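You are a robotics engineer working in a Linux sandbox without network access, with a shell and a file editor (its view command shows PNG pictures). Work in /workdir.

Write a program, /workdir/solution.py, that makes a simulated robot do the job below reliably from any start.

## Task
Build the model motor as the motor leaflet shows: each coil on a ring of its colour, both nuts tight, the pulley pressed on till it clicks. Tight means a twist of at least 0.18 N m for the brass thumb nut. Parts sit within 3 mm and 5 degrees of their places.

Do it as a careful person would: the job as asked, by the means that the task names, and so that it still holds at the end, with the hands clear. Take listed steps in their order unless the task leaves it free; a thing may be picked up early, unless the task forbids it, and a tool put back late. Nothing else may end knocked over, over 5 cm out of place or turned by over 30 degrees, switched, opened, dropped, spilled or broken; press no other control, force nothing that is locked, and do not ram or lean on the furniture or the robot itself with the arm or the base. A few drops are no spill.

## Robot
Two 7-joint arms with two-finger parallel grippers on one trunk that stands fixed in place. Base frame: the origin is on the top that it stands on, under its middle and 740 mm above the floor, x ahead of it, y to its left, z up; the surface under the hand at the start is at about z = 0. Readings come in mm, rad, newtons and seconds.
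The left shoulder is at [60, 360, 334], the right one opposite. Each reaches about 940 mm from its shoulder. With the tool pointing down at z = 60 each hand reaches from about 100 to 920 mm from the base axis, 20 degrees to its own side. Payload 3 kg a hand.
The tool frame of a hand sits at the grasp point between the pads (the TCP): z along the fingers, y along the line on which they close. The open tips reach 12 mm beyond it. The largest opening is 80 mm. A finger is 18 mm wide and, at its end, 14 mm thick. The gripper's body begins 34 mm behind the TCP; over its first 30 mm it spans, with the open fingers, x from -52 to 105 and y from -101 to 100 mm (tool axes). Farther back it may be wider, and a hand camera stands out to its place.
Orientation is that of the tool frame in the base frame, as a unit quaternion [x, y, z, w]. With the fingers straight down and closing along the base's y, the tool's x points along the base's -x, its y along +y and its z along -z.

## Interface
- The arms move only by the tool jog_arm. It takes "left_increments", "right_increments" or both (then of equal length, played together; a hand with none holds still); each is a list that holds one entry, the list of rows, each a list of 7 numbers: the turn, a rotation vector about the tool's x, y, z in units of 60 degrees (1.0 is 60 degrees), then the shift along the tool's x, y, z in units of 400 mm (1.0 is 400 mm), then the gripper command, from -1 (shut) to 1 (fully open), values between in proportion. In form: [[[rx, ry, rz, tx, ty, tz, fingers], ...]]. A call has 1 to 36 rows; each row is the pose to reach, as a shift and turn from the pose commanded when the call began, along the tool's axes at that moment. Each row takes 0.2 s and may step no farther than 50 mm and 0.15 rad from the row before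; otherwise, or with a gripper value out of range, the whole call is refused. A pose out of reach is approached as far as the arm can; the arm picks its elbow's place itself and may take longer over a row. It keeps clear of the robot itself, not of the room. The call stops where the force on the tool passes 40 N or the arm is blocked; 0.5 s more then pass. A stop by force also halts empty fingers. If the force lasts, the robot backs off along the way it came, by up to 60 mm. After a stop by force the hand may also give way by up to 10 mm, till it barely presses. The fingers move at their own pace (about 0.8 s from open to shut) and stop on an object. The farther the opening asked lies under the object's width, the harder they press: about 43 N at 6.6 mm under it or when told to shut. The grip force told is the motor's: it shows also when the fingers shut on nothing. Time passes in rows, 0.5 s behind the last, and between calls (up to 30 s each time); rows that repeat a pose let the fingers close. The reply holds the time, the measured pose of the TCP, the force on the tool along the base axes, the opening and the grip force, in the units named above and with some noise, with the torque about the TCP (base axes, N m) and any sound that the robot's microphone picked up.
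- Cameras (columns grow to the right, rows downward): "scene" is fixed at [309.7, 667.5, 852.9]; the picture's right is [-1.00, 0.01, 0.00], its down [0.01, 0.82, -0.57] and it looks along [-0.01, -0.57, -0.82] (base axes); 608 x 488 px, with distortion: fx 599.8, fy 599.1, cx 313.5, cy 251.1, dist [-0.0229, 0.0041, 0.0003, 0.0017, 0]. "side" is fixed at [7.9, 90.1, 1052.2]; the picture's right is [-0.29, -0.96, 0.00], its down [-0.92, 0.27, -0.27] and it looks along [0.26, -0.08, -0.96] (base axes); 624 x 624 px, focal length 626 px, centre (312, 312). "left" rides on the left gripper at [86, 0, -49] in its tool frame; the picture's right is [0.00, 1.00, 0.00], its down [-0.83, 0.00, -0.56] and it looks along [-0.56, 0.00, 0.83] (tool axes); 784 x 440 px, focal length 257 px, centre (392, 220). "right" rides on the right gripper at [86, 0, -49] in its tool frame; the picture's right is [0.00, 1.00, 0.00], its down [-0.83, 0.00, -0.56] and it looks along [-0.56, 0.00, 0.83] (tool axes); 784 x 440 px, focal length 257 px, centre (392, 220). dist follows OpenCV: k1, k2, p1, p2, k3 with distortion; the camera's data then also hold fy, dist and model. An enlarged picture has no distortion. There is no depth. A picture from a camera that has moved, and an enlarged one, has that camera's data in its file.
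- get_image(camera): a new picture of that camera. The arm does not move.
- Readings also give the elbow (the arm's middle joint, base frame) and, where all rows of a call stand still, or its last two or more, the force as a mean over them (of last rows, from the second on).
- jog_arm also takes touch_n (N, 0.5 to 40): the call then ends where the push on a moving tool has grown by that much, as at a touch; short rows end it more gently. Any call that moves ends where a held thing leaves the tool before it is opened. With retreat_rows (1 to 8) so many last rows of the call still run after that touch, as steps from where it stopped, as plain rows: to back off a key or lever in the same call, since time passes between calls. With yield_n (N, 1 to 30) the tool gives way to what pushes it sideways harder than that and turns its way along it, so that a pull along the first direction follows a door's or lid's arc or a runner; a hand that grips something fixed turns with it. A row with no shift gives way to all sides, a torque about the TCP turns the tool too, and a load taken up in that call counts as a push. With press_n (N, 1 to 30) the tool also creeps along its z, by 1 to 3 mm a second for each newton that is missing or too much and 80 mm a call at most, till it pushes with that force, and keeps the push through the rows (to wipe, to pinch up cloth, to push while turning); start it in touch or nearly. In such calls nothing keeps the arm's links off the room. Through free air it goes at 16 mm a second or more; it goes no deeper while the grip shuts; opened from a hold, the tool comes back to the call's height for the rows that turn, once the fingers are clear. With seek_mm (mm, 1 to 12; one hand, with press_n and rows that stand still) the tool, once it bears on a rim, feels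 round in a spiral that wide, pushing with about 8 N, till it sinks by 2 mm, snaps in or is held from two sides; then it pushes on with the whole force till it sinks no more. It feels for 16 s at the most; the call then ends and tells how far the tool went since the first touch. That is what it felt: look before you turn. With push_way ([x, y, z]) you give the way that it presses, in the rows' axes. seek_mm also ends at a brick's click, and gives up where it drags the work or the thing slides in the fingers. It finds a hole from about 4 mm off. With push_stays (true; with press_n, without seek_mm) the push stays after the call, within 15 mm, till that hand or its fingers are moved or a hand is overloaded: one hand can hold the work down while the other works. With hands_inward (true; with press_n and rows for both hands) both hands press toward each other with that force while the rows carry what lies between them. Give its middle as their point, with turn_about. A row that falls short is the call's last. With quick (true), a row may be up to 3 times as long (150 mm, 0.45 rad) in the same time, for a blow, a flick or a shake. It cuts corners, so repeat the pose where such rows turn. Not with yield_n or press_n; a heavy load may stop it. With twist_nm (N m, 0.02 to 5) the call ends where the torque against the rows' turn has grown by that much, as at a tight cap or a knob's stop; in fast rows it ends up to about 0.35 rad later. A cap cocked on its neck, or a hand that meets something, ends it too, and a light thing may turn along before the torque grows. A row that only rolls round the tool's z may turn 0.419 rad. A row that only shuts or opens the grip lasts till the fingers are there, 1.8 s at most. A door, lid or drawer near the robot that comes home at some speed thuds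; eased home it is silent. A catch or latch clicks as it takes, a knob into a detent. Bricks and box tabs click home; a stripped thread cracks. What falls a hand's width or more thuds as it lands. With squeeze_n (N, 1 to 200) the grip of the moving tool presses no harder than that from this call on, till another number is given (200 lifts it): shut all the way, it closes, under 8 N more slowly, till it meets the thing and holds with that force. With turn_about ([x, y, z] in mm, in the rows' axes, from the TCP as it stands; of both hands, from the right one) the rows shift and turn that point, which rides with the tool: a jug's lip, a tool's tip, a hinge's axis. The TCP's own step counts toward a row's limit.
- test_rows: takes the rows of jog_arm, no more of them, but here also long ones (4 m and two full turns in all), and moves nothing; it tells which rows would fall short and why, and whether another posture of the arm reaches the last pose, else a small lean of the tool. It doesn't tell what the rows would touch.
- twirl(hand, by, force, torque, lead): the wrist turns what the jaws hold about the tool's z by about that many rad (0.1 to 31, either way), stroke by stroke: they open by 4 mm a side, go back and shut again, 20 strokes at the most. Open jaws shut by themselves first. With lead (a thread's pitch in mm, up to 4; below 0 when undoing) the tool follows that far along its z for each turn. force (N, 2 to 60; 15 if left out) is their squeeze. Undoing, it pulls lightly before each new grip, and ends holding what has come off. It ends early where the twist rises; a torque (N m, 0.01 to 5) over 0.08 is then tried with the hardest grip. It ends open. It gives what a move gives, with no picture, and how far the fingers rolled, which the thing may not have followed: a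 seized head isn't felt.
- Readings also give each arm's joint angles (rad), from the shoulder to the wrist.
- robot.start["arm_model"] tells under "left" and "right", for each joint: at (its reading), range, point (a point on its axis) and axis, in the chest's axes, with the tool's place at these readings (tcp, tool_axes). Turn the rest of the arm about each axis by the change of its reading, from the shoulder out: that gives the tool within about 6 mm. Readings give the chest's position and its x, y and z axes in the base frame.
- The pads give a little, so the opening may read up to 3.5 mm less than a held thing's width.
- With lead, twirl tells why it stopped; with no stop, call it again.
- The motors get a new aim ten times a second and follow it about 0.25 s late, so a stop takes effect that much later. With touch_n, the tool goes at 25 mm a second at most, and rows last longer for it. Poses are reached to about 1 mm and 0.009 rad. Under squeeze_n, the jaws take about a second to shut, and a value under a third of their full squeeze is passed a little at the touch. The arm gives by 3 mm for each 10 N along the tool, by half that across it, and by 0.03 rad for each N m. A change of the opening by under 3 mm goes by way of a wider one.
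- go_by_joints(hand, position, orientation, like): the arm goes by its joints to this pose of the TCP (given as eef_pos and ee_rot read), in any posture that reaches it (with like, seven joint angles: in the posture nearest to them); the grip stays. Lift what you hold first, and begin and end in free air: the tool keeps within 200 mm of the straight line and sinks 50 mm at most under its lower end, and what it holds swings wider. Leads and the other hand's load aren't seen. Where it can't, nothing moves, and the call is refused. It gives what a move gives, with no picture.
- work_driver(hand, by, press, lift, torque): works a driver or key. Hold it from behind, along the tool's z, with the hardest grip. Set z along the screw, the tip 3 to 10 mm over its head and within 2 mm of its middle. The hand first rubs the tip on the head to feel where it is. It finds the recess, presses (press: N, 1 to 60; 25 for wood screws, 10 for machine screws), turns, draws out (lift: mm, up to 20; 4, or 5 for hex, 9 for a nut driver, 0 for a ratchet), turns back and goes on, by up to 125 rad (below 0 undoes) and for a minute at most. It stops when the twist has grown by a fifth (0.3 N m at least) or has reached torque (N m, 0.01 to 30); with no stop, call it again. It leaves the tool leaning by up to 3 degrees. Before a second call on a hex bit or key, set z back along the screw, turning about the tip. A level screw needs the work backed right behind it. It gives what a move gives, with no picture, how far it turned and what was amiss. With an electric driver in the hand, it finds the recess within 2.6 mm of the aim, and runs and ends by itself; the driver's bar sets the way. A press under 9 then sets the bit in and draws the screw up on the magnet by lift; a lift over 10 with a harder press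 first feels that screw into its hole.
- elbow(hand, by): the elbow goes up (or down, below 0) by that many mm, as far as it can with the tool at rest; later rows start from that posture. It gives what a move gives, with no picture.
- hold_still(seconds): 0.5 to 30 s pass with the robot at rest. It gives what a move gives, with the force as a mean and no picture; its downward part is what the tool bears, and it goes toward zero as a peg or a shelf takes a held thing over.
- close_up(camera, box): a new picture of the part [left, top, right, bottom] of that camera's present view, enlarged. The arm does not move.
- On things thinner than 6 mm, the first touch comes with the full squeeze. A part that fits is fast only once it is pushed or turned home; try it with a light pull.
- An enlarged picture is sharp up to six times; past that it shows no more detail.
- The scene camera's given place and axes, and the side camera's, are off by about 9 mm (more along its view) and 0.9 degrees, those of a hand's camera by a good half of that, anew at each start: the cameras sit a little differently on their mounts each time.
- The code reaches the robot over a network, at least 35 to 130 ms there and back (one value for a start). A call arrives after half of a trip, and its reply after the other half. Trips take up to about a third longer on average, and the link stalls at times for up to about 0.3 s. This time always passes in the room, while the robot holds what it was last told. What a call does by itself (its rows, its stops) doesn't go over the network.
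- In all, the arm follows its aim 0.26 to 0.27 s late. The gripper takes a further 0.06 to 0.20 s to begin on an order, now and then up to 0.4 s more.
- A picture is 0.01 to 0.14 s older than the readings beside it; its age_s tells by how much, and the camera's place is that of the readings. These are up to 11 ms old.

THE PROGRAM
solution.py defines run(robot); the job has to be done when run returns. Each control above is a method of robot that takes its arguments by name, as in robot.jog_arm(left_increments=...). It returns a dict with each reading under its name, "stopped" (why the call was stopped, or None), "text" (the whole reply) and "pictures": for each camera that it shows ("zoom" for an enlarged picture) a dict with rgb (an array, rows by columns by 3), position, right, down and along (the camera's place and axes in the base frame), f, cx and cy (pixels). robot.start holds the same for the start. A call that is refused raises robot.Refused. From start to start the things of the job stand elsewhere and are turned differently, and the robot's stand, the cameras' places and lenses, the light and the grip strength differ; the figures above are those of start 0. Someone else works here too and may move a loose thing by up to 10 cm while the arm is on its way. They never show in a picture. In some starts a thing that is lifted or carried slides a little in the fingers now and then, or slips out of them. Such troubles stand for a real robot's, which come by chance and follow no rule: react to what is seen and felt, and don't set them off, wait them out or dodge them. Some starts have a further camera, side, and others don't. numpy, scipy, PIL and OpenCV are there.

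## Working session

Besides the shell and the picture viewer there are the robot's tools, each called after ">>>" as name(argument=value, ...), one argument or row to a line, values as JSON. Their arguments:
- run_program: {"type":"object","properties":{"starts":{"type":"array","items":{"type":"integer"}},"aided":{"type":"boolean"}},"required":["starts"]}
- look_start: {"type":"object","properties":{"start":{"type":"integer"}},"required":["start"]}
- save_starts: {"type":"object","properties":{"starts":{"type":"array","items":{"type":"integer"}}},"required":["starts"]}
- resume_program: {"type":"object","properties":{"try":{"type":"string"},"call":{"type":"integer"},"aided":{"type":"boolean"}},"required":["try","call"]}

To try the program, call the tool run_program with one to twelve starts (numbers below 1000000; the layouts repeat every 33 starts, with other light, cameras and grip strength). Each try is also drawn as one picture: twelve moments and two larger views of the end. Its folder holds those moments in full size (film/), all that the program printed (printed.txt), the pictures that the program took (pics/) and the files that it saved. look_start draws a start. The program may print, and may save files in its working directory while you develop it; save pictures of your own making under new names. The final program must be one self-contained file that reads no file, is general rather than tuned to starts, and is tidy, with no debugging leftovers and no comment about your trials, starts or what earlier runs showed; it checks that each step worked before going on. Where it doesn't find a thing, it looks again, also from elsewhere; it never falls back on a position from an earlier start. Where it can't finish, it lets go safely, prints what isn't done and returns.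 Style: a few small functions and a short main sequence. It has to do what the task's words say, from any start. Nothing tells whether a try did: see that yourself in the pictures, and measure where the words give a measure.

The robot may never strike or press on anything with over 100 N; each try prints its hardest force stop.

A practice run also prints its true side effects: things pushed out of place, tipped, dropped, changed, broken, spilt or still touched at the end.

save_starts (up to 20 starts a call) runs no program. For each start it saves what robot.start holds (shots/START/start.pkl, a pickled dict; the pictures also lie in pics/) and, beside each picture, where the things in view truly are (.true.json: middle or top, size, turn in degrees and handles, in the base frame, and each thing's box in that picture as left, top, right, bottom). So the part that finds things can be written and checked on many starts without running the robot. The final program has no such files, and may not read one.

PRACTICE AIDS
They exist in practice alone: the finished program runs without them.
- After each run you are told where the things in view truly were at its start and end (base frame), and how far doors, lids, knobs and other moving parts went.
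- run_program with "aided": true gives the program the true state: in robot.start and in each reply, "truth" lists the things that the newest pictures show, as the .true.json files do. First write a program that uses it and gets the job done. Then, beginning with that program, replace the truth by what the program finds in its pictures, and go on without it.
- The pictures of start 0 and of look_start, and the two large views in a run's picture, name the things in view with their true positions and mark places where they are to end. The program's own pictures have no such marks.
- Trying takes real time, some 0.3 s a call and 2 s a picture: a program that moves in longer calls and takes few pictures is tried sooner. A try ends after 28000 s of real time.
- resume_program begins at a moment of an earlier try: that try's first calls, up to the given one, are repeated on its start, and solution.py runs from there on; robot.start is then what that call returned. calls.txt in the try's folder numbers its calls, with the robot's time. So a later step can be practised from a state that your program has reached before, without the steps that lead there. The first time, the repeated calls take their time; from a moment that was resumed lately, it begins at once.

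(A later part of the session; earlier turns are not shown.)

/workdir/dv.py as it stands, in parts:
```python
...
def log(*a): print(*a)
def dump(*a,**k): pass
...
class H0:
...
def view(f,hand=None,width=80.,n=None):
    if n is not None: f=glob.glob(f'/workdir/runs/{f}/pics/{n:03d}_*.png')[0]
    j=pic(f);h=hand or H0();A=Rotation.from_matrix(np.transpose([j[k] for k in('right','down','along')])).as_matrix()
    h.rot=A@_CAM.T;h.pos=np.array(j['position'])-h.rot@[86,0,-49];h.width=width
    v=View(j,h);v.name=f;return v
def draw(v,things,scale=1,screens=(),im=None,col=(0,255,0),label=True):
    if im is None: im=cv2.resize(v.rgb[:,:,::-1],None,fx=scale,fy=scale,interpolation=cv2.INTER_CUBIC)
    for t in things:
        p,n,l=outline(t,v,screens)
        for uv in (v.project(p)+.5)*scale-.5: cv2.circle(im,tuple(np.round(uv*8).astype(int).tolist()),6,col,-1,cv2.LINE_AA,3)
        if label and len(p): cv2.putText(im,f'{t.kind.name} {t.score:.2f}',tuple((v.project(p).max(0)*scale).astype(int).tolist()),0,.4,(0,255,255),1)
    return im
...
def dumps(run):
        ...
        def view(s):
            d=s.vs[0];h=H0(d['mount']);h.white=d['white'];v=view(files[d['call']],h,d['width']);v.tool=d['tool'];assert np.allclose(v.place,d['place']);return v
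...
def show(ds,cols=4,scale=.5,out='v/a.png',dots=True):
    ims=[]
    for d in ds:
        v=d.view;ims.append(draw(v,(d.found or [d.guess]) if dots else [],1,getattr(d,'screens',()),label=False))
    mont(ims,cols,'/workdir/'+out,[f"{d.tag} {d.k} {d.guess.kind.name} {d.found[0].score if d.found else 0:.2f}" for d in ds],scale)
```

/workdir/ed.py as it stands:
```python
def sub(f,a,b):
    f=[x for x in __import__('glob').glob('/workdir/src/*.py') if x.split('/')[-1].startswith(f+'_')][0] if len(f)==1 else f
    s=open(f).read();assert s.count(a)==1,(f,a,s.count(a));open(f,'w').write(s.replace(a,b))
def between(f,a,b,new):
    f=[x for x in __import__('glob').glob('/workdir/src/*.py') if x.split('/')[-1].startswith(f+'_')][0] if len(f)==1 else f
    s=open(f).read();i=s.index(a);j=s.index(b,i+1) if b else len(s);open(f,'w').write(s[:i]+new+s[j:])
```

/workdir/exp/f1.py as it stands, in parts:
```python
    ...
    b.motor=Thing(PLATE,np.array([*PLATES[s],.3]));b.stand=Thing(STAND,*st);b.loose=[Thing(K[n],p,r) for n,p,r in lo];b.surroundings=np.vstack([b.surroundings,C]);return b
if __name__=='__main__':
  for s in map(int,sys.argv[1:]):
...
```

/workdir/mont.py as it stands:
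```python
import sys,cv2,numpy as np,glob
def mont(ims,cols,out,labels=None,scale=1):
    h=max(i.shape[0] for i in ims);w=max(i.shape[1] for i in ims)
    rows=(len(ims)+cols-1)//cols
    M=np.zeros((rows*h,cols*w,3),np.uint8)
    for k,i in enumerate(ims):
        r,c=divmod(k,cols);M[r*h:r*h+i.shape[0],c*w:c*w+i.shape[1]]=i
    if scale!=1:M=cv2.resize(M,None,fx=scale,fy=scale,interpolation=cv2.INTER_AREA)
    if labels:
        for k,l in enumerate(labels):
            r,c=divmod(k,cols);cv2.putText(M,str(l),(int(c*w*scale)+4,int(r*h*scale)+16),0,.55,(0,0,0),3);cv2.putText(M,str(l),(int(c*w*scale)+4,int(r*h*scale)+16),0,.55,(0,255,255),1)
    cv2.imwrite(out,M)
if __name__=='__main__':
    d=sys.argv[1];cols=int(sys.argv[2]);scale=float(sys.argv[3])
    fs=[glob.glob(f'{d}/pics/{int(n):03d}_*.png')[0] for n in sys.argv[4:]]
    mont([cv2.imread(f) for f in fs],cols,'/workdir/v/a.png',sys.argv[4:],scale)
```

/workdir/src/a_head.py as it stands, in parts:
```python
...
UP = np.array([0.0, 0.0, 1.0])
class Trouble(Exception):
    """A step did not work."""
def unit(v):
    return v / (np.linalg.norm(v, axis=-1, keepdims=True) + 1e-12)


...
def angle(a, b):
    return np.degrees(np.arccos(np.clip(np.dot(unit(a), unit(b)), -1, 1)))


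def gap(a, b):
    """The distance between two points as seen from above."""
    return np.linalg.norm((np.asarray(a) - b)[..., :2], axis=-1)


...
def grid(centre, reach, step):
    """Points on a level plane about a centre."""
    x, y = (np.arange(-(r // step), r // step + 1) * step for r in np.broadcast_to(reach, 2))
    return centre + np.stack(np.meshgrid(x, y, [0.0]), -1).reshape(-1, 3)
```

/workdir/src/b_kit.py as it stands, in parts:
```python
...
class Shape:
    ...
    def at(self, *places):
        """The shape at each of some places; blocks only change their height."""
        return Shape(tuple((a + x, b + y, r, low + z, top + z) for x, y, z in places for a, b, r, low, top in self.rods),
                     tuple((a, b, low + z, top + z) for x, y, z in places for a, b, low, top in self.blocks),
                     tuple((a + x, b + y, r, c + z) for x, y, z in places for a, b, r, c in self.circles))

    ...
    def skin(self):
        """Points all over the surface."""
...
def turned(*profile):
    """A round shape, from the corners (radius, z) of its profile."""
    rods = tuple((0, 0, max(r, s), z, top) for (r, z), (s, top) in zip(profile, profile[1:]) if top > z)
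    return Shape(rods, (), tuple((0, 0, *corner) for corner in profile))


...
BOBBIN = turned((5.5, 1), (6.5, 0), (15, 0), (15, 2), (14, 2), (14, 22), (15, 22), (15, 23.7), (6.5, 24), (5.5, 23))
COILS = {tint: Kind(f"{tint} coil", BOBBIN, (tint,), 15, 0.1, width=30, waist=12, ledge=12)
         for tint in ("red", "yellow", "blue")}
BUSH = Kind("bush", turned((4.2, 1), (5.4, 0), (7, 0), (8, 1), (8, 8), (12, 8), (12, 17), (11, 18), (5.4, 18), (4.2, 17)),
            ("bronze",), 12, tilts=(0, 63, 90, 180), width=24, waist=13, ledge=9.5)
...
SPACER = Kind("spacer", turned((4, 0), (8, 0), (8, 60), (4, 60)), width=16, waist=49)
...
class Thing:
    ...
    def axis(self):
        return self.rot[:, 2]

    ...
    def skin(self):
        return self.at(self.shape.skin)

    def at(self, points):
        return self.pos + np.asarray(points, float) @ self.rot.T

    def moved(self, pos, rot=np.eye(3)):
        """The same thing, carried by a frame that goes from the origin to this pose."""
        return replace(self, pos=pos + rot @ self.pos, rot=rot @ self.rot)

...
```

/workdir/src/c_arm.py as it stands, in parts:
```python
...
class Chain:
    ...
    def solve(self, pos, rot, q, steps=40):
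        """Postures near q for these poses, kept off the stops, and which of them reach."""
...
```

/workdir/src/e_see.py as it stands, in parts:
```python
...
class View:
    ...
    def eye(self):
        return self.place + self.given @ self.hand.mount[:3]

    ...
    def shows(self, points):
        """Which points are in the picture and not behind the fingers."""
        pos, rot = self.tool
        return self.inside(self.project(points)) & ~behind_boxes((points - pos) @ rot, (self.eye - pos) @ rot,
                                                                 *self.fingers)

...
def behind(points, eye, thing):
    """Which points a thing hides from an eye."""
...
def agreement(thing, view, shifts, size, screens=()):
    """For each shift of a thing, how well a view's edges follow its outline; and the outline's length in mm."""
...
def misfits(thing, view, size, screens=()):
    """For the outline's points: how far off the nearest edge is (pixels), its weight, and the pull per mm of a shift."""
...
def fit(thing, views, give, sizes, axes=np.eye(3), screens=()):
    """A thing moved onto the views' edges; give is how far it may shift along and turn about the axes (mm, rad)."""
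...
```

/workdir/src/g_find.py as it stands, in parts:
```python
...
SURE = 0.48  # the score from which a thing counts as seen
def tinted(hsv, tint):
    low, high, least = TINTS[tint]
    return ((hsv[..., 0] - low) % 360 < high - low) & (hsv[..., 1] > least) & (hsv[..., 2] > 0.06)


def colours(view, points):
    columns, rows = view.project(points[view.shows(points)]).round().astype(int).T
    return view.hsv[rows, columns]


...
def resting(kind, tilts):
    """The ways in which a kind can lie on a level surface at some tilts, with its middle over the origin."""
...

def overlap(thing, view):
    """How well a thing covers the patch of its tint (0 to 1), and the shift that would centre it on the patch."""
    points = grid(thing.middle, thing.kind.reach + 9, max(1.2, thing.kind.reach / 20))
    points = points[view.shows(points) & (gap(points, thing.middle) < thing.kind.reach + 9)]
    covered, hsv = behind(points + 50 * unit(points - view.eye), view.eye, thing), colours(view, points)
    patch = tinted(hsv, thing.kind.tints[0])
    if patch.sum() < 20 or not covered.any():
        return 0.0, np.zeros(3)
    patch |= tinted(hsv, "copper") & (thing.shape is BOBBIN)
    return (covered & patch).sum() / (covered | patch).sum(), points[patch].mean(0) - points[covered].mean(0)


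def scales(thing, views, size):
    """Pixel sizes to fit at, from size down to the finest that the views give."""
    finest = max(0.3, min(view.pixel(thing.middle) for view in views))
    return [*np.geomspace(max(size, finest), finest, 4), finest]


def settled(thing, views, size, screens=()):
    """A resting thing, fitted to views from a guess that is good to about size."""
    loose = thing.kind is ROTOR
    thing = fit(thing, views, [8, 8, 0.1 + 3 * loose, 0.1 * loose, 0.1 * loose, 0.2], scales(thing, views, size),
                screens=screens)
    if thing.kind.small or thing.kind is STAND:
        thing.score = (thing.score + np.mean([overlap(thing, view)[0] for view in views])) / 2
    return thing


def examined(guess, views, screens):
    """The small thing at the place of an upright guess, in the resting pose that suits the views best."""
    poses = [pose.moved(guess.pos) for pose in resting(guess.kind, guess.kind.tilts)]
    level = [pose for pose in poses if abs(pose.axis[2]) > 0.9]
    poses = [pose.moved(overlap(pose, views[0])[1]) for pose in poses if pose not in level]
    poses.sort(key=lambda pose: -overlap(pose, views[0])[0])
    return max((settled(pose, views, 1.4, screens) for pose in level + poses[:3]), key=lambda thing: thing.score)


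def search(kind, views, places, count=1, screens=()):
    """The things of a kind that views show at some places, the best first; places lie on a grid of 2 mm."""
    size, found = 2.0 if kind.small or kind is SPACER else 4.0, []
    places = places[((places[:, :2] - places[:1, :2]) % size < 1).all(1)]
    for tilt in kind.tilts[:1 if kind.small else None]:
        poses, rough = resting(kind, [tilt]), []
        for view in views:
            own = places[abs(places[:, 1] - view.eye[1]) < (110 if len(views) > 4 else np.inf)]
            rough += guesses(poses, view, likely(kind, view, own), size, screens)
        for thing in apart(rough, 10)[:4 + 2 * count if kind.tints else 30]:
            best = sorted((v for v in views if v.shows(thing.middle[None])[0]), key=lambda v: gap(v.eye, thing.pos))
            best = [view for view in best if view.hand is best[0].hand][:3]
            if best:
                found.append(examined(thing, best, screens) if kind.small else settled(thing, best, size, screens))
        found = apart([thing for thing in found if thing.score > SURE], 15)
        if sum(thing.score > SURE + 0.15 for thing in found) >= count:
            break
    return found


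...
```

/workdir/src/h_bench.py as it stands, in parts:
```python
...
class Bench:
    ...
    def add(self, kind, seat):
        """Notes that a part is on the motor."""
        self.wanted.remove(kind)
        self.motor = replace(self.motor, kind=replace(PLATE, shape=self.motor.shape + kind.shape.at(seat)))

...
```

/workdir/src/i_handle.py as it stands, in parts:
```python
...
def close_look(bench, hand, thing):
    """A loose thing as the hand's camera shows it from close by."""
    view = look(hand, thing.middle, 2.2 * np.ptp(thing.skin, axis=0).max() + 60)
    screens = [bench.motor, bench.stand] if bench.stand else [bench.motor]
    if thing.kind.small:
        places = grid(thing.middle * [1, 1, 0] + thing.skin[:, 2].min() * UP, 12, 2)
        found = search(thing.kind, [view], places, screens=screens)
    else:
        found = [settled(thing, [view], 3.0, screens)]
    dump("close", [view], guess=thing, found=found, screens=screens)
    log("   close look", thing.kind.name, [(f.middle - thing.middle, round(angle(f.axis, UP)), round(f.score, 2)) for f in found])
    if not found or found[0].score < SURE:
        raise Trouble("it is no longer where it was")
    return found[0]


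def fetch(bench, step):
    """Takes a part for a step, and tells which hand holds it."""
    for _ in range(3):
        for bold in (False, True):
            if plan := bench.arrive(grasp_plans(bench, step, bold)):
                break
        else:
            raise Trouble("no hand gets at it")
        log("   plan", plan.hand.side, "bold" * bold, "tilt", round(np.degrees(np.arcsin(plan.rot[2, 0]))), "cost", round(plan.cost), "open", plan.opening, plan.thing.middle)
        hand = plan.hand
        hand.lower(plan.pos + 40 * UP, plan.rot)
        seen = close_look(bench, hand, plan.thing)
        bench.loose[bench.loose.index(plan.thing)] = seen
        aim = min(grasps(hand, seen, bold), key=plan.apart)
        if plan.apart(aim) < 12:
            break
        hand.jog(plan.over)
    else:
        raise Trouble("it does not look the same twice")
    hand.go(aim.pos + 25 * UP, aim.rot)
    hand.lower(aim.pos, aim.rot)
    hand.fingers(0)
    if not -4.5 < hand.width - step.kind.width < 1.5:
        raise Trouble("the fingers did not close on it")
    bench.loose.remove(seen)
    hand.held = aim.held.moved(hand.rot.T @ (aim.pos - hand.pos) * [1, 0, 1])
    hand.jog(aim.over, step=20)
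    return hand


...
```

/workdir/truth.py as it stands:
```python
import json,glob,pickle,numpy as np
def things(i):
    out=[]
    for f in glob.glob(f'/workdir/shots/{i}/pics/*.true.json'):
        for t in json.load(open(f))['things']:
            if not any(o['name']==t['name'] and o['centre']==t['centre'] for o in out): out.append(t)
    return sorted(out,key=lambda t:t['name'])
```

```bash
cd /workdir && cat exp/v9.py; python3 - <<'E'
from ed import *
between('g','def examined(','def search(','''def examined(kind, place, views, screens):
    """The small thing that lies within about 10 mm of a place, in the resting pose that suits the views best."""
    shifts, rough = grid(np.zeros(3), 10, 1), []
    for pose in resting(kind, kind.tilts):
        scores = agreement(pose.moved(place), views[0], shifts, 1.0, screens)[0]
        pose = pose.moved(place + shifts[scores.argmax()])
        rough.append(replace(pose, score=scores.max() + overlap(pose, views[0]) + (abs(pose.axis[2]) > 0.9)))
    best = sorted(rough, key=lambda pose: -pose.score)[:5]
    return max((settled(pose, views, 1.2, screens) for pose in best), key=lambda thing: thing.score)


''')
sub('g','found.append(examined(thing, best, screens) if kind.small else settled(thing, best, size, screens))','''found.append(examined(kind, thing.pos, best, screens) if kind.small
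                             else settled(thing, best, size, screens))''')
between('g','def overlap(','def scales(','''def overlap(thing, view):
    """How well a thing covers the patch of its tint, from 0 to 1."""
    points = grid(thing.middle, thing.kind.reach + 9, max(1.2, thing.kind.reach / 20))
    points = points[view.shows(points) & (gap(points, thing.middle) < thing.kind.reach + 9)]
    covered, hsv = behind(points + 50 * unit(points - view.eye), view.eye, thing), colours(view, points)
    patch = tinted(hsv, thing.kind.tints[0])
    if patch.sum() < 20:
        return 0.0
    patch |= tinted(hsv, "copper") & (thing.shape is BOBBIN)
    return (covered & patch).sum() / (covered | patch).sum()


''')
sub('g','overlap(thing, view)[0] for','overlap(thing, view) for')
between('i','    if thing.kind.small:\n        places','def fetch(','''    if thing.kind.small:
        seen = examined(thing.kind, thing.middle * [1, 1, 0] + thing.skin[:, 2].min() * UP, [view], screens)
    else:
        seen = settled(thing, [view], 3.0, screens)
    dump("close", [view], guess=thing, found=[seen], screens=screens)
    log("   close look", thing.kind.name, seen.middle - thing.middle, round(angle(seen.axis, UP)), round(seen.score, 2))
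    if seen.score < 0.85 * SURE:
        raise Trouble("it is no longer where it was")
    return seen


''')
E
cat > exp/c1.py <<'E'
import sys;sys.path.insert(0,'/workdir')
from dv import *
for run in sys.argv[1:]:
  o=[]
  for d in dumps(run):
    if d.tag=='close' and d.guess.kind.small:
        v=d.view;t=d.guess;t0=time.time()
        e=examined(t.kind,t.middle*[1,1,0]+t.skin[:,2].min()*UP,[v],d.screens)
        o.append(f"{d.k}:{t.kind.name[:3]} {angle(t.axis,UP):.0f}>{angle(e.axis,UP):.0f} d{gap(e.middle,t.middle):.1f} {d.found[0].score if d.found else 0:.2f}>{e.score:.2f}")
  print(run,round(time.time()-t0,2),' | '.join(o))
E
python3 exp/c1.py 021_start20 021_start1 021_start7 021_start8
```

```text
import sys;sys.path.insert(0,'/workdir')
from dv import *
for s in map(int,sys.argv[1:]):
    L,R,W,T,P=calibrated(s);TT=true_things(s);print('==',s)
    places=grid(np.array([310,P.pos[1],0]),(380,480),2)
    t=time.time();st=search(STAND,W,places);print('stand',round(time.time()-t,1),[(round(float(f.score),2)) for f in st[:3]],end=' ')
    places=places[~P.covers(places)];up=st[0].covers(places);places[up,2]=20
    for k in dict.fromkeys(PARTS):
        t=time.time();F=search(k,T,places[up] if k is SPACER else places*[1,1,0] if k is ROTOR else places[~up],PARTS.count(k));o=[]
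        for f in F[:3]:
            m=min(TT,key=lambda x:gap(x.t['centre'],f.middle));d=gap(m.t['centre'],f.middle)
            ok=d<3 and m.kind==k;ta=angle(f.axis,UP)
            o.append(f"{f.score:.2f}"+(("" if abs(ta-m.t.get('tilt',0))<3 else f"!t{ta:.0f}") if ok else f"({m.kind.name})" if d<12 else f"x"))
        print(f'| {k.name} {time.time()-t:.1f}s',' '.join(o),end=' ')
    print()
021_start20 0.34 44:bus 90>90 d1.0 0.71>0.71 | 45:bus 0>0 d1.6 0.00>0.56 | 66:bus 0>0 d0.2 0.73>0.73 | 85:bus 0>0 d0.8 0.78>0.78 | 89:red 0>0 d0.7 0.89>0.89 | 93:red 0>0 d0.3 0.87>0.87 | 97:yel 0>0 d0.9 0.89>0.89 | 101:yel 0>0 d0.7 0.87>0.87 | 105:blu 0>0 d0.9 0.90>0.90 | 109:blu 0>0 d0.7 0.86>0.86 | 129:bus 90>90 d0.5 0.00>0.68 | 150:bus 90>90 d0.2 0.00>0.69 | 169:bus 90>90 d0.3 0.00>0.68 | 192:bus 90>90 d0.3 0.00>0.67 | 213:bus 90>90 d0.4 0.00>0.67 | 232:bus 90>90 d0.2 0.00>0.68 | 255:bus 90>90 d0.7 0.00>0.68 | 276:bus 90>90 d0.5 0.00>0.67
021_start1 0.15 44:bus 0>0 d0.5 0.82>0.82 | 48:red 0>0 d0.8 0.90>0.90 | 52:red 0>0 d0.8 0.85>0.85 | 56:yel 0>0 d0.3 0.88>0.88 | 60:yel 0>0 d0.7 0.90>0.90 | 64:blu 0>0 d0.9 0.90>0.90 | 68:blu 0>0 d0.9 0.85>0.85
021_start7 0.15 44:bus 0>0 d0.5 0.77>0.77 | 48:red 0>0 d0.4 0.87>0.87 | 52:red 0>0 d0.6 0.86>0.86
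021_start8 0.14 44:bus 0>0 d0.1 0.79>0.79 | 48:red 0>0 d0.6 0.90>0.90 | 52:red 0>0 d0.7 0.87>0.87
```

```bash
cd /workdir && (python3 exp/v9.py 34 38 40 > v/o1.txt & python3 exp/v9.py 53 55 54 > v/o2.txt; wait); cat v/o1.txt v/o2.txt; python3 -c "
from dv import *
D=dumps('021_start7')
ds=[d for d in D if d.tag in('motor','hand')]
print([(d.tag,d.k,round(d.found[0].score,2)) for d in ds])
show(ds[-4:],2,.75)
"; tail -30 runs/021_start7/log.txt | cut -c1-200;  tail -12 runs/021_start1/log.txt | cut -c1-200
```

```text
== 34
stand 2.2 [0.71, 0.52, 0.51] | rotor 0.5s 0.81 | bridge 0.8s 0.86 0.64x 0.62x | pulley 1.2s 0.88 | red coil 1.3s 0.86 0.85 | yellow coil 1.6s 0.87 0.85 0.61(nut) | blue coil 0.9s 0.78 0.77 | bush 2.5s 0.75!t0 0.74 0.58x | nut 1.0s 0.86 0.82 0.57(yellow coil) | spacer 0.4s 0.74 0.71 
== 38
stand 2.5 [0.84, 0.66, 0.49] | rotor 0.4s 0.81 | bridge 0.8s 0.85 0.61x 0.59x | pulley 1.0s 0.90 | red coil 1.8s 0.88 0.86 | yellow coil 1.7s 0.84 0.83 0.56(nut) | blue coil 0.7s 0.83 0.80 | bush 2.6s 0.74 0.65 0.53x | nut 1.1s 0.86 0.81 0.57(yellow coil) | spacer 0.3s 0.72 0.65 
== 40
stand 2.2 [0.7, 0.54, 0.52] | rotor 0.6s 0.76 | bridge 0.8s 0.86 0.63x 0.61x | pulley 1.1s 0.84 | red coil 1.7s 0.89 0.87 | yellow coil 1.3s 0.84 0.80 0.63(nut) | blue coil 0.8s 0.80 0.77 | bush 2.7s 0.74 0.62 | nut 1.0s 0.86 0.83 0.63(yellow coil) | spacer 0.4s 0.73 0.67 
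== 53
stand 2.8 [0.91, 0.66, 0.65] | rotor 2.8s 0.74 | bridge 0.8s 0.83 0.63x 0.60x | pulley 1.0s 0.91 | red coil 1.7s 0.90 0.90 | yellow coil 1.6s 0.86 0.86 0.63(nut) | blue coil 0.5s 0.79 0.77 | bush 2.5s 0.80 0.60 0.51x | nut 1.2s 0.88 0.87 0.57(yellow coil) | spacer 0.3s 0.78 0.72 
== 55
stand 2.5 [0.91, 0.61, 0.52] | rotor 0.5s 0.71 | bridge 0.7s 0.80 0.60x 0.59x | pulley 1.0s 0.84 | red coil 1.6s 0.87 0.82 | yellow coil 1.6s 0.82 0.78 0.59(nut) | blue coil 1.2s 0.75 0.72 | bush 2.7s 0.70 0.57 | nut 1.9s 0.80 0.72 0.61(yellow coil) | spacer 1.5s 0.62 0.55 
== 54
stand 2.6 [0.69, 0.51, 0.5] | rotor 0.6s 0.78 | bridge 0.6s 0.86 0.62x 0.61x | pulley 0.9s 0.86 | red coil 0.9s 0.88 0.82 | yellow coil 1.3s 0.83 0.82 0.56(nut) | blue coil 1.4s 0.78 0.62 | bush 2.8s 0.75 0.74 | nut 0.9s 0.85 0.83 0.52(yellow coil) | spacer 0.4s 0.67 0.64 
[('hand', 45, np.float64(0.66)), ('motor', 46, np.float64(0.78)), ('hand', 49, np.float64(0.49)), ('motor', 50, np.float64(0.72)), ('hand', 53, np.float64(0.48))]
    carry_out(bench, step)
    ~~~~~~~~~^^^^^^^^^^^^^
  File "solution.py", line 1374, in carry_out
    if not put_on(bench, hand, step):
           ~~~~~~^^^^^^^^^^^^^^^^^^^
  File "solution.py", line 1321, in put_on
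    aim = line_up(bench, hand, step)
  File "solution.py", line 1273, in line_up
    bench.motor = refound(bench.motor, [look(hand)], [hand.held.moved(hand.pos, hand.rot)])
                  ~~~~~~~^^^^^^^^^^^^^^^^^^^^^^^^^^^^^^^^^^^^^^^^^^^^^^^^^^^^^^^^^^^^^^^^^^
  File "solution.py", line 1083, in refound
    for guess in apart(guesses([pose], views[0], grid(motor.pos, 120, 4), 4.0, screens), 10)[:2]:
                 ~~~~~^^^^^^^^^^^^^^^^^^^^^^^^^^^^^^^^^^^^^^^^^^^^^^^^^^^^^^^^^^^^^^^^^^^^^^
  File "solution.py", line 806, in apart
    for thing in sorted(things, key=lambda thing: -thing.score):
                 ~~~~~~^^^^^^^^^^^^^^^^^^^^^^^^^^^^^^^^^^^^^^^^
  File "solution.py", line 818, in guesses
    scores = np.array([agreement(pose.moved(own.mean(0)), view, own - own.mean(0), size, screens)[0]
                       ~~~~~~~~~^^^^^^^^^^^^^^^^^^^^^^^^^^^^^^^^^^^^^^^^^^^^^^^^^^^^^^^^^^^^^^^^^
  File "solution.py", line 645, in agreement
    contrast, along = view.across(view.project(points + shifts[:, None]), normals, view.shrink(thing.middle, size))
                      ~~~~~~~~~~~^^^^^^^^^^^^^^^^^^^^^^^^^^^^^^^^^^^^^^^^^^^^^^^^^^^^^^^^^^^^^^^^^^^^^^^^^^^^^^^^^^
  File "solution.py", line 583, in across
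    field = sample(self.edges(shrink), (pixels + 0.5) / shrink - 0.5)
                   ~~~~~~~~~~^^^^^^^^
  File "solution.py", line 571, in edges
    image = cv2.resize(self.rgb, None, fx=1 / shrink, fy=1 / shrink, interpolation=cv2.INTER_AREA)
cv2.error: OpenCV(4.12.0) /io/opencv/modules/imgproc/src/resize.cpp:4214: error: (-215:Assertion failed) !dsize.empty() in function 'resize'


  #641 t1259.5 go_by_joints r   -> [468.3, -96.8, 131.1] F[-0.1, -0.1, -1.1] T0.03 w14.7 g37.1 dq 0.02 
  #642 test_rows r  pic 154 ['every row is in reach']
  #643 t1264.2 jog_arm r [ 0.  0. 80.] {'touch_n': 4} -> [468.5, -97.5, 50.9] F[0.2, -0.4, -0.3] T0.03 w14.7 g37.4  
  #644 t1265.1 jog_arm r [0. 0. 0.]  -> [468.5, -97.4, 50.9] F[-0.7, -0.5, -0.2] T-0.01 w26.6 g0.1  
  #645 t1266.1 jog_arm r [  0.   0. -40.]  -> [469.3, -96.9, 91.9] F[0.4, 0.0, 0.7] T-0.01 w26.6 g0.1  
  #646 close_up r {'box': [216, 139, 568, 336]} pic 155 
   close look spacer [(array([-4.9,  0.4, -0. ]), 0, np.float64(0.55))]
  #647 t1267.2 jog_arm r [  0.   0. -40.]  -> [469.0, -97.2, 131.4] F[0.0, -0.4, 0.2] T-0.01 w26.6 g0.0  
  #648 t1268.2 jog_arm r [0. 0. 0.]  -> [469.1, -97.2, 131.3] F[0.6, -0.8, 0.7] T0.0 w36.4 g0.0  
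  #649 t1269.2 jog_arm r [  0.    0.  -38.7]  -> [468.6, -97.3, 170.0] F[-0.8, -0.1, -0.3] T0.0 w36.4 g0.1  
  #650 t1273.1 go_by_joints r   -> [149.7, -750.3, 380.1] F[0.0, -0.5, -0.4] T-0.01 w36.4 g0.1 dq 0.00 
cpu 150.64825324
```

View /workdir/v/a.png

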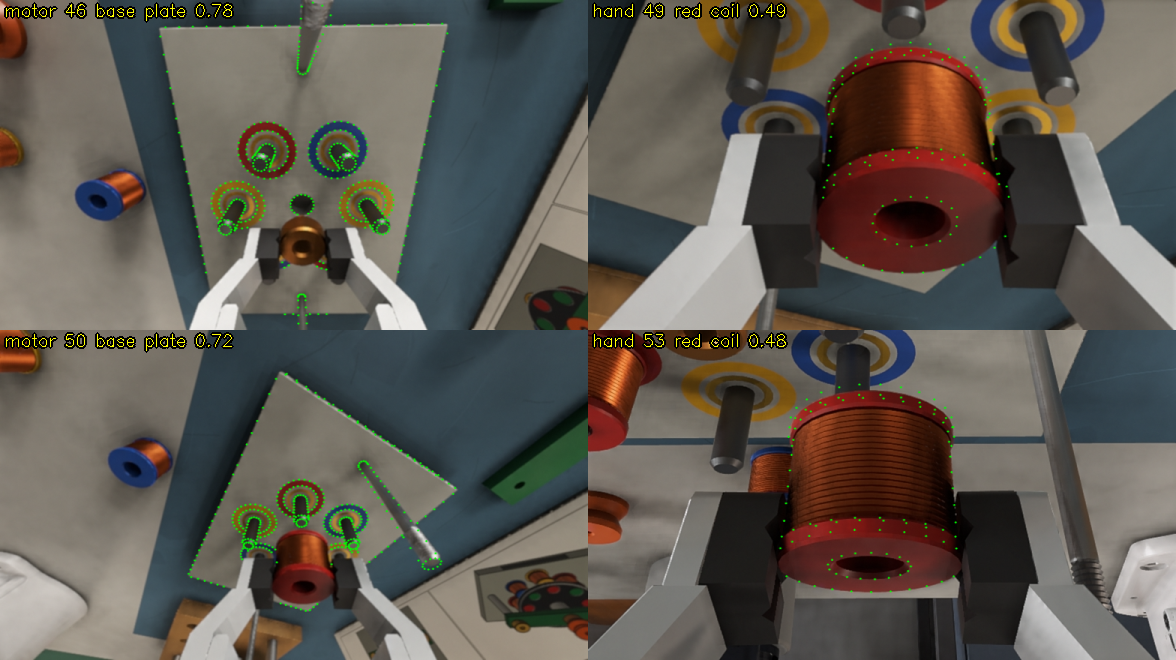

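```bash
cd /workdir && python3 -c "
from dv import *
from truth import things
seen=set()
for t in things(0):
    if t['name'] not in seen: seen.add(t['name']);print(t['name'],{k:v for k,v in t.items() if k not in('name','box')})
" | cut -c1-230; python3 -c "
from dv import *
D=dumps('021_start7')
files=[f for f in sorted(glob.glob('runs/021_start7/pics/*.png')) if not os.path.basename(f).startswith('000')]
d=D[-1];h=H0(d.vs[0]['mount']);v=view(files[54],h,30.)
m=[x for x in D if x.tag=='motor'][-1].found[0]
f=settled(m,[v],1.5,d.found);print(f.score,f.pos-m.pos)
cv2.imwrite('v/a.png',draw(v,[f],1.5,d.found))
"
```

```text
bearing bridge {'centre': [435.0, 255.0, 5.0], 'size': [200.0, 32.0, 10.0], 'yaw': -90.0, 'tilt': 0, 'foot_top_z': [0.0, 10.0]}
belt pulley {'centre': [251.0, 396.0, 8.0], 'size': [34.0, 34.0, 16.0], 'yaw': 7.0, 'tilt': 0, 'foot_top_z': [0.0, 16.0]}
blue coil {'centre': [297.0, 331.0, 12.0], 'size': [30.0, 30.0, 24.0], 'yaw': 114.0, 'tilt': 0, 'foot_top_z': [0.0, 24.0]}
brass thumb nut {'centre': [197.0, 35.0, 8.0], 'size': [26.0, 26.0, 15.0], 'yaw': -42.0, 'tilt': 0, 'foot_top_z': [0.0, 15.0]}
bronze bush {'centre': [460.0, -228.0, 9.0], 'size': [24.0, 24.0, 18.0], 'yaw': 97.0, 'tilt': 0, 'foot_top_z': [0.0, 18.0]}
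magnet rotor {'centre': [342.0, -253.0, 56.0], 'size': [116.0, 116.0, 104.0], 'yaw': -84.0, 'tilt': 0, 'foot_top_z': [4.0, 108.0]}
motor leaflet {'centre': [595.0, 53.0, 133.0], 'size': [420.0, 193.0, 265.0], 'yaw': -86.0, 'tilt': 0, 'foot_top_z': [0.0, 265.0]}
red coil {'centre': [493.0, 323.0, 12.0], 'size': [30.0, 30.0, 24.0], 'yaw': -106.0, 'tilt': 0, 'foot_top_z': [0.0, 24.0]}
spacer tube {'centre': [251.0, -303.0, 50.0], 'size': [16.0, 16.0, 60.0], 'yaw': -84.0, 'tilt': 0, 'foot_top_z': [20.0, 80.0]}
yellow coil {'centre': [172.0, 171.0, 12.0], 'size': [30.0, 30.0, 24.0], 'yaw': -48.0, 'tilt': 0, 'foot_top_z': [0.0, 24.0]}
0.2786182907768918 [-0.43  0.37 -0.  ]
```

View /workdir/v/a.png

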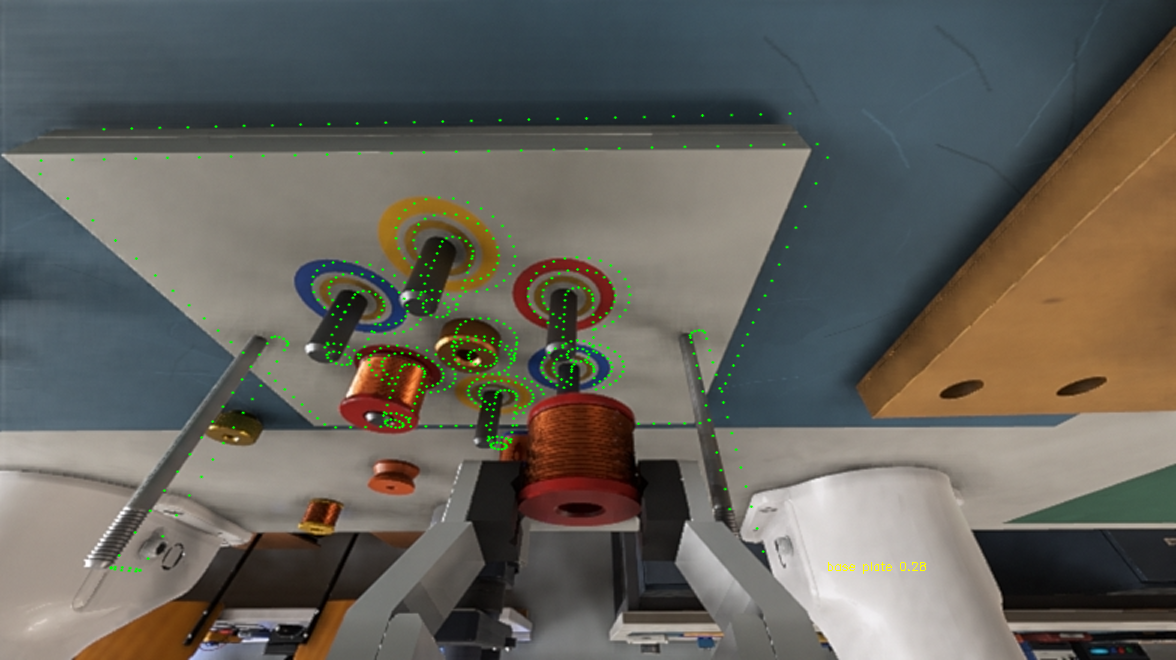

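```bash
cd /workdir && cat > exp/s1.py <<'E'
# refine the profiles: per-circle dr, dz from all dumps
import sys;sys.path.insert(0,'/workdir')
from dv import *
D=[d for r in('021_start20','021_start1','021_start7','021_start8') for d in dumps(r)]
def refine(kind,profile,tags=('close','hand'),rounds=4):
    ds=[d for d in D if d.tag in tags and d.guess.kind.shape is kind.shape and (not d.found or d.found[0].score>.45)][:40]
    data=[(d,d.view) for d in ds];prof=np.array(profile,float);p0=prof.copy();n=len(prof);cur={}
    for it in range(rounds):
        k=replace(kind,shape=turned(*map(tuple,prof)));H=np.zeros((2*n,2*n));g=np.zeros(2*n);W=np.zeros(n);sc=[];sh=[]
        for d,v in data:
            t=cur.get(d.k) or (d.found or [d.guess])[0];t=replace(t,kind=k);hand=d.tag=='hand'
            give=np.array([2,1,2,.01,.1,.01] if hand else [8,8,.3,0,0,.2]);ax=v.tool[1] if hand else np.eye(3);scr=getattr(d,'screens',())
            t=fit(t,[v],give,scales(t,[v],.6),ax,scr);cur[d.k]=t;sc.append(t.score);sh.append((hand,*((t.middle-d.guess.middle)@v.tool[1])))
            P,o,w,pull=misfits(t,v,.25,scr);w=w/(1+(o/.7)**2);L=(P-t.pos)@t.rot;r=np.hypot(L[:,0],L[:,1]);rad=unit(L*[1,1,0])@t.rot.T
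            dist=np.hypot(r[:,None]-prof[:,0],L[:,2:]-prof[:,1]);c=dist.argmin(1);on=dist.min(1)<.01
            J=np.zeros((len(P),2*n));i=np.nonzero(on)[0];J[i,c[i]]=(pull*rad).sum(1)[i];J[i,n+c[i]]=(pull@t.axis)[i]
            for j in np.nonzero(~on)[0]:
                m=np.nonzero((abs(prof[:,0]-r[j])<.01))[0]
                if len(m): J[j,m[abs(prof[m,1]-L[j,2]).argmin()]]=pull[j]@rad[j]
            np.add.at(W,c[i],w[i])
            Jp=np.c_[pull@ax,np.cross(P-t.middle,pull)@ax];A=(Jp.T*w)@Jp+np.diag(1/(give+1e-6)**2);B=(Jp.T*w)@J
            H+=(J.T*w)@J-B.T@np.linalg.solve(A,B);g+=(J.T*w)@o-B.T@np.linalg.solve(A,(Jp.T*w)@o)
        sh=np.array(sh);print(kind.name,len(data),'score',np.mean(sc).round(3),'hand shift',sh[sh[:,0]==1,1:].mean(0),sh[sh[:,0]==1,1:].std(0),'close',sh[sh[:,0]==0,1:].mean(0))
        S=np.eye(2*n)*30;x=np.linalg.solve(H+S,g-S@(prof-p0).T.ravel());prof=prof+x.reshape(2,n).T
    print([tuple(p) for p in prof.round(2).tolist()]);print(W.round())
if __name__=='__main__':
    refine(COILS['red'],[(5.5, 1), (6.5, 0), (15, 0), (15, 2), (14, 2), (14, 22), (15, 22), (15, 23.7), (6.5, 24), (5.5, 23)])
    refine(BUSH,[(4.2, 1), (5.4, 0), (7, 0), (8, 1), (8, 8), (12, 8), (12, 17), (11, 18), (5.4, 18), (4.2, 17)])
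    refine(SPACER,[(4, 0), (8, 0), (8, 60), (4, 60)])
E
python3 exp/s1.py; python3 -c "
from dv import *
D=[d for r in('021_start1','021_start20') for d in dumps(r)]
ds=[d for d in D if d.tag=='hand']
print([(d.k,d.guess.kind.name) for d in ds])
sel=[[d for d in ds if d.guess.kind.name==n][i] for n,i in(('yellow coil',0),('blue coil',2),('spacer',0),('rotor',0))]
show(sel,2,.8)
"
```

```text
red coil 31 score 0.591 hand shift [ 5.17 -3.3   0.67] [22.25 29.35  0.32] close [ -1.21 -18.23  -0.79]
red coil 31 score 0.608 hand shift [ 5.5  -3.37  0.3 ] [22.02 29.39  0.36] close [ -1.31 -18.26  -0.63]
red coil 31 score 0.61 hand shift [ 5.58 -3.31  0.2 ] [21.95 29.43  0.42] close [ -1.34 -18.26  -0.59]
red coil 31 score 0.604 hand shift [ 5.58 -3.35  0.06] [21.53 29.44  0.47] close [ -1.37 -18.26  -0.57]
[(5.5, 1.0), (6.5, 0.0), (14.95, 0.12), (15.08, 2.06), (14.27, 2.53), (13.93, 22.09), (15.04, 21.35), (15.04, 23.41), (6.26, 23.93), (5.44, 23.12)]
[  0.   0. 194. 148. 134.   4. 184. 380. 226. 218.]
bush 19 score 0.512 hand shift [195.   130.22  59.15] [147.13 119.75  56.12] close [-3.49  5.94 -2.37]
bush 19 score 0.516 hand shift [195.09 130.21  59.16] [147.07 119.76  56.17] close [-3.52  5.94 -2.35]
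bush 19 score 0.517 hand shift [195.14 130.19  59.17] [147.06 119.78  56.2 ] close [-3.54  5.94 -2.33]
bush 19 score 0.517 hand shift [195.15 130.19  59.18] [147.06 119.78  56.2 ] close [-3.55  5.94 -2.32]
[(4.2, 1.05), (5.4, -0.1), (6.81, -0.04), (7.85, 0.94), (7.89, 8.14), (11.81, 7.93), (11.86, 16.9), (10.9, 18.08), (5.5, 18.13), (4.2, 17.0)]
[  5.   3.  46.  95.   3. 105. 112. 218. 134.   0.]
spacer 40 score 0.636 hand shift [ 21.33 -15.57   8.01] [76.75 52.53 27.55] close [0.87 0.19 0.08]
spacer 40 score 0.644 hand shift [ 21.52 -15.57   7.88] [76.72 52.46 27.63] close [0.66 0.21 0.19]
spacer 40 score 0.649 hand shift [ 21.6  -15.58   7.84] [76.72 52.42 27.67] close [0.6  0.2  0.23]
spacer 40 score 0.651 hand shift [ 21.63 -15.58   7.84] [76.72 52.4  27.69] close [0.6  0.2  0.23]
[(4.0, 0.0), (7.94, 0.23), (7.99, 59.75), (4.17, 59.86)]
[  0. 251. 368. 231.]
[(45, 'bush'), (49, 'red coil'), (53, 'red coil'), (57, 'yellow coil'), (61, 'yellow coil'), (65, 'blue coil'), (69, 'blue coil'), (73, 'rotor'), (77, 'spacer'), (101, 'spacer'), (103, 'spacer'), (105, 'spacer'), (109, 'spacer'), (111, 'spacer'), (113, 'spacer'), (117, 'spacer'), (119, 'spacer'), (121, 'spacer'), (125, 'spacer'), (127, 'spacer'), (129, 'spacer'), (133, 'spacer'), (135, 'spacer'), (137, 'spacer'), (141, 'spacer'), (143, 'spacer'), (145, 'spacer'), (149, 'spacer'), (151, 'spacer'), (153, 'spacer'), (86, 'bush'), (90, 'red coil'), (94, 'red coil'), (98, 'yellow coil'), (102, 'yellow coil'), (106, 'blue coil'), (110, 'blue coil'), (114, 'rotor'), (118, 'spacer'), (122, 'spacer'), (126, 'bridge')]
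```

View /workdir/v/a.png

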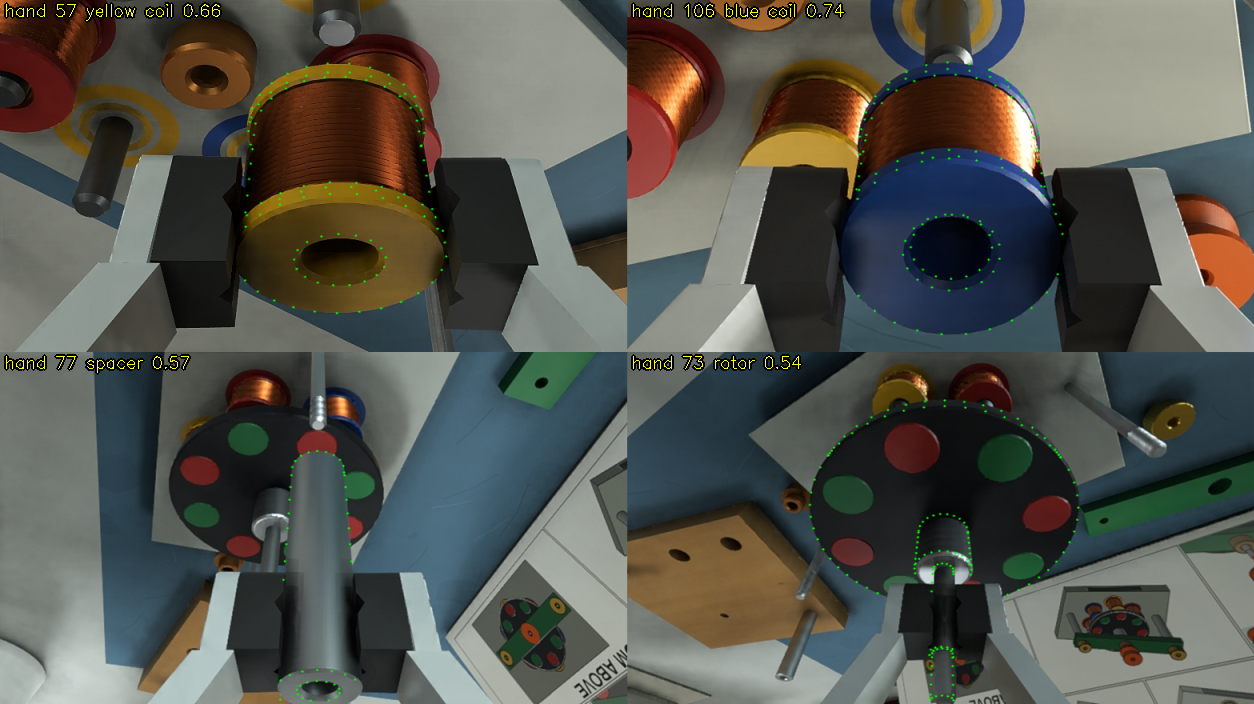

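```bash
cd /workdir && sed -i 's/cur.get(d.k)/cur.get(id(d))/;s/cur\[d.k\]/cur[id(d)]/' exp/s1.py && python3 - <<'E'
import sys;sys.path.insert(0,'exp')
from s1 import *
refine(COILS['red'],[(5.5, 1), (6.5, 0), (15, 0.3), (15, 2.5), (14, 2.5), (14, 21.5), (15, 21.5), (15, 23.5), (6.5, 24), (5.5, 23)],rounds=3)
refine(COILS['red'],[(5.5, 1), (6.5, 0), (15, 0.), (15, 3), (13.5, 3), (13.5, 21), (15, 21), (15, 24), (6.5, 24), (5.5, 23)],rounds=3)
refine(BUSH,[(4.2, 1), (5.4, 0), (7, 0), (8, 1), (8, 8), (12, 8), (12, 17), (11, 18), (5.4, 18), (4.2, 17)],rounds=3)
refine(SPACER,[(4, 0), (8, 0), (8, 60), (4, 60)],rounds=3)
E
```

```text
red coil 31 score 0.775 hand shift [-0.41 -0.27  0.34] [0.89 0.45 0.37] close [-0.23 -0.    0.07]
red coil 31 score 0.775 hand shift [-0.2  -0.28  0.19] [0.93 0.47 0.38] close [-0.28 -0.01  0.1 ]
red coil 31 score 0.778 hand shift [-0.18 -0.29  0.16] [0.95 0.47 0.38] close [-0.3  -0.01  0.11]
[(5.5, 1.0), (6.5, 0.0), (14.93, 0.27), (15.04, 2.25), (14.22, 2.87), (13.97, 21.54), (14.97, 21.35), (14.99, 23.43), (6.24, 23.97), (5.42, 23.12)]
[  0.   0. 269. 202. 172.   0. 237. 482. 306. 246.]
red coil 31 score 0.72 hand shift [-1.39 -0.26  1.02] [0.99 0.46 0.45] close [-0.44  0.01  0.14]
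red coil 31 score 0.726 hand shift [-1.27 -0.27  0.9 ] [1.04 0.47 0.48] close [-0.61  0.01  0.28]
red coil 31 score 0.724 hand shift [-1.15 -0.28  0.79] [1.05 0.46 0.45] close [-0.75  0.01  0.45]
[(5.5, 1.0), (6.5, 0.0), (15.04, -0.09), (14.95, 3.2), (13.4, 3.0), (13.39, 21.0), (15.03, 21.03), (14.8, 23.84), (6.31, 23.89), (5.46, 22.91)]
[  0.   0. 267. 175.  29.   0. 230. 407. 312. 196.]
bush 19 score 0.741 hand shift [-1.04 -0.25  0.55] [0.77 0.54 0.26] close [0.16 0.07 0.23]
bush 19 score 0.746 hand shift [-0.81 -0.26  0.41] [0.61 0.57 0.25] close [0.11 0.07 0.24]
bush 19 score 0.746 hand shift [-0.78 -0.26  0.38] [0.57 0.57 0.27] close [0.09 0.07 0.26]
[(4.2, 1.06), (5.4, -0.1), (6.81, -0.02), (7.84, 0.95), (7.86, 8.13), (11.82, 7.93), (11.86, 16.9), (10.93, 18.08), (5.47, 18.14), (4.17, 16.95)]
[  5.   3.  54. 122.   2. 149. 166. 295. 193.  10.]
spacer 40 score 0.673 hand shift [-0.65  0.21 -0.29] [1.25 0.37 0.69] close [0.87 0.19 0.08]
spacer 40 score 0.682 hand shift [-0.45  0.18 -0.44] [1.27 0.37 0.69] close [0.66 0.21 0.19]
spacer 40 score 0.688 hand shift [-0.37  0.16 -0.49] [1.28 0.37 0.69] close [0.6  0.21 0.23]
[(4.0, 0.0), (7.97, 0.24), (7.98, 59.75), (4.16, 59.85)]
[  0. 263. 389. 246.]
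```

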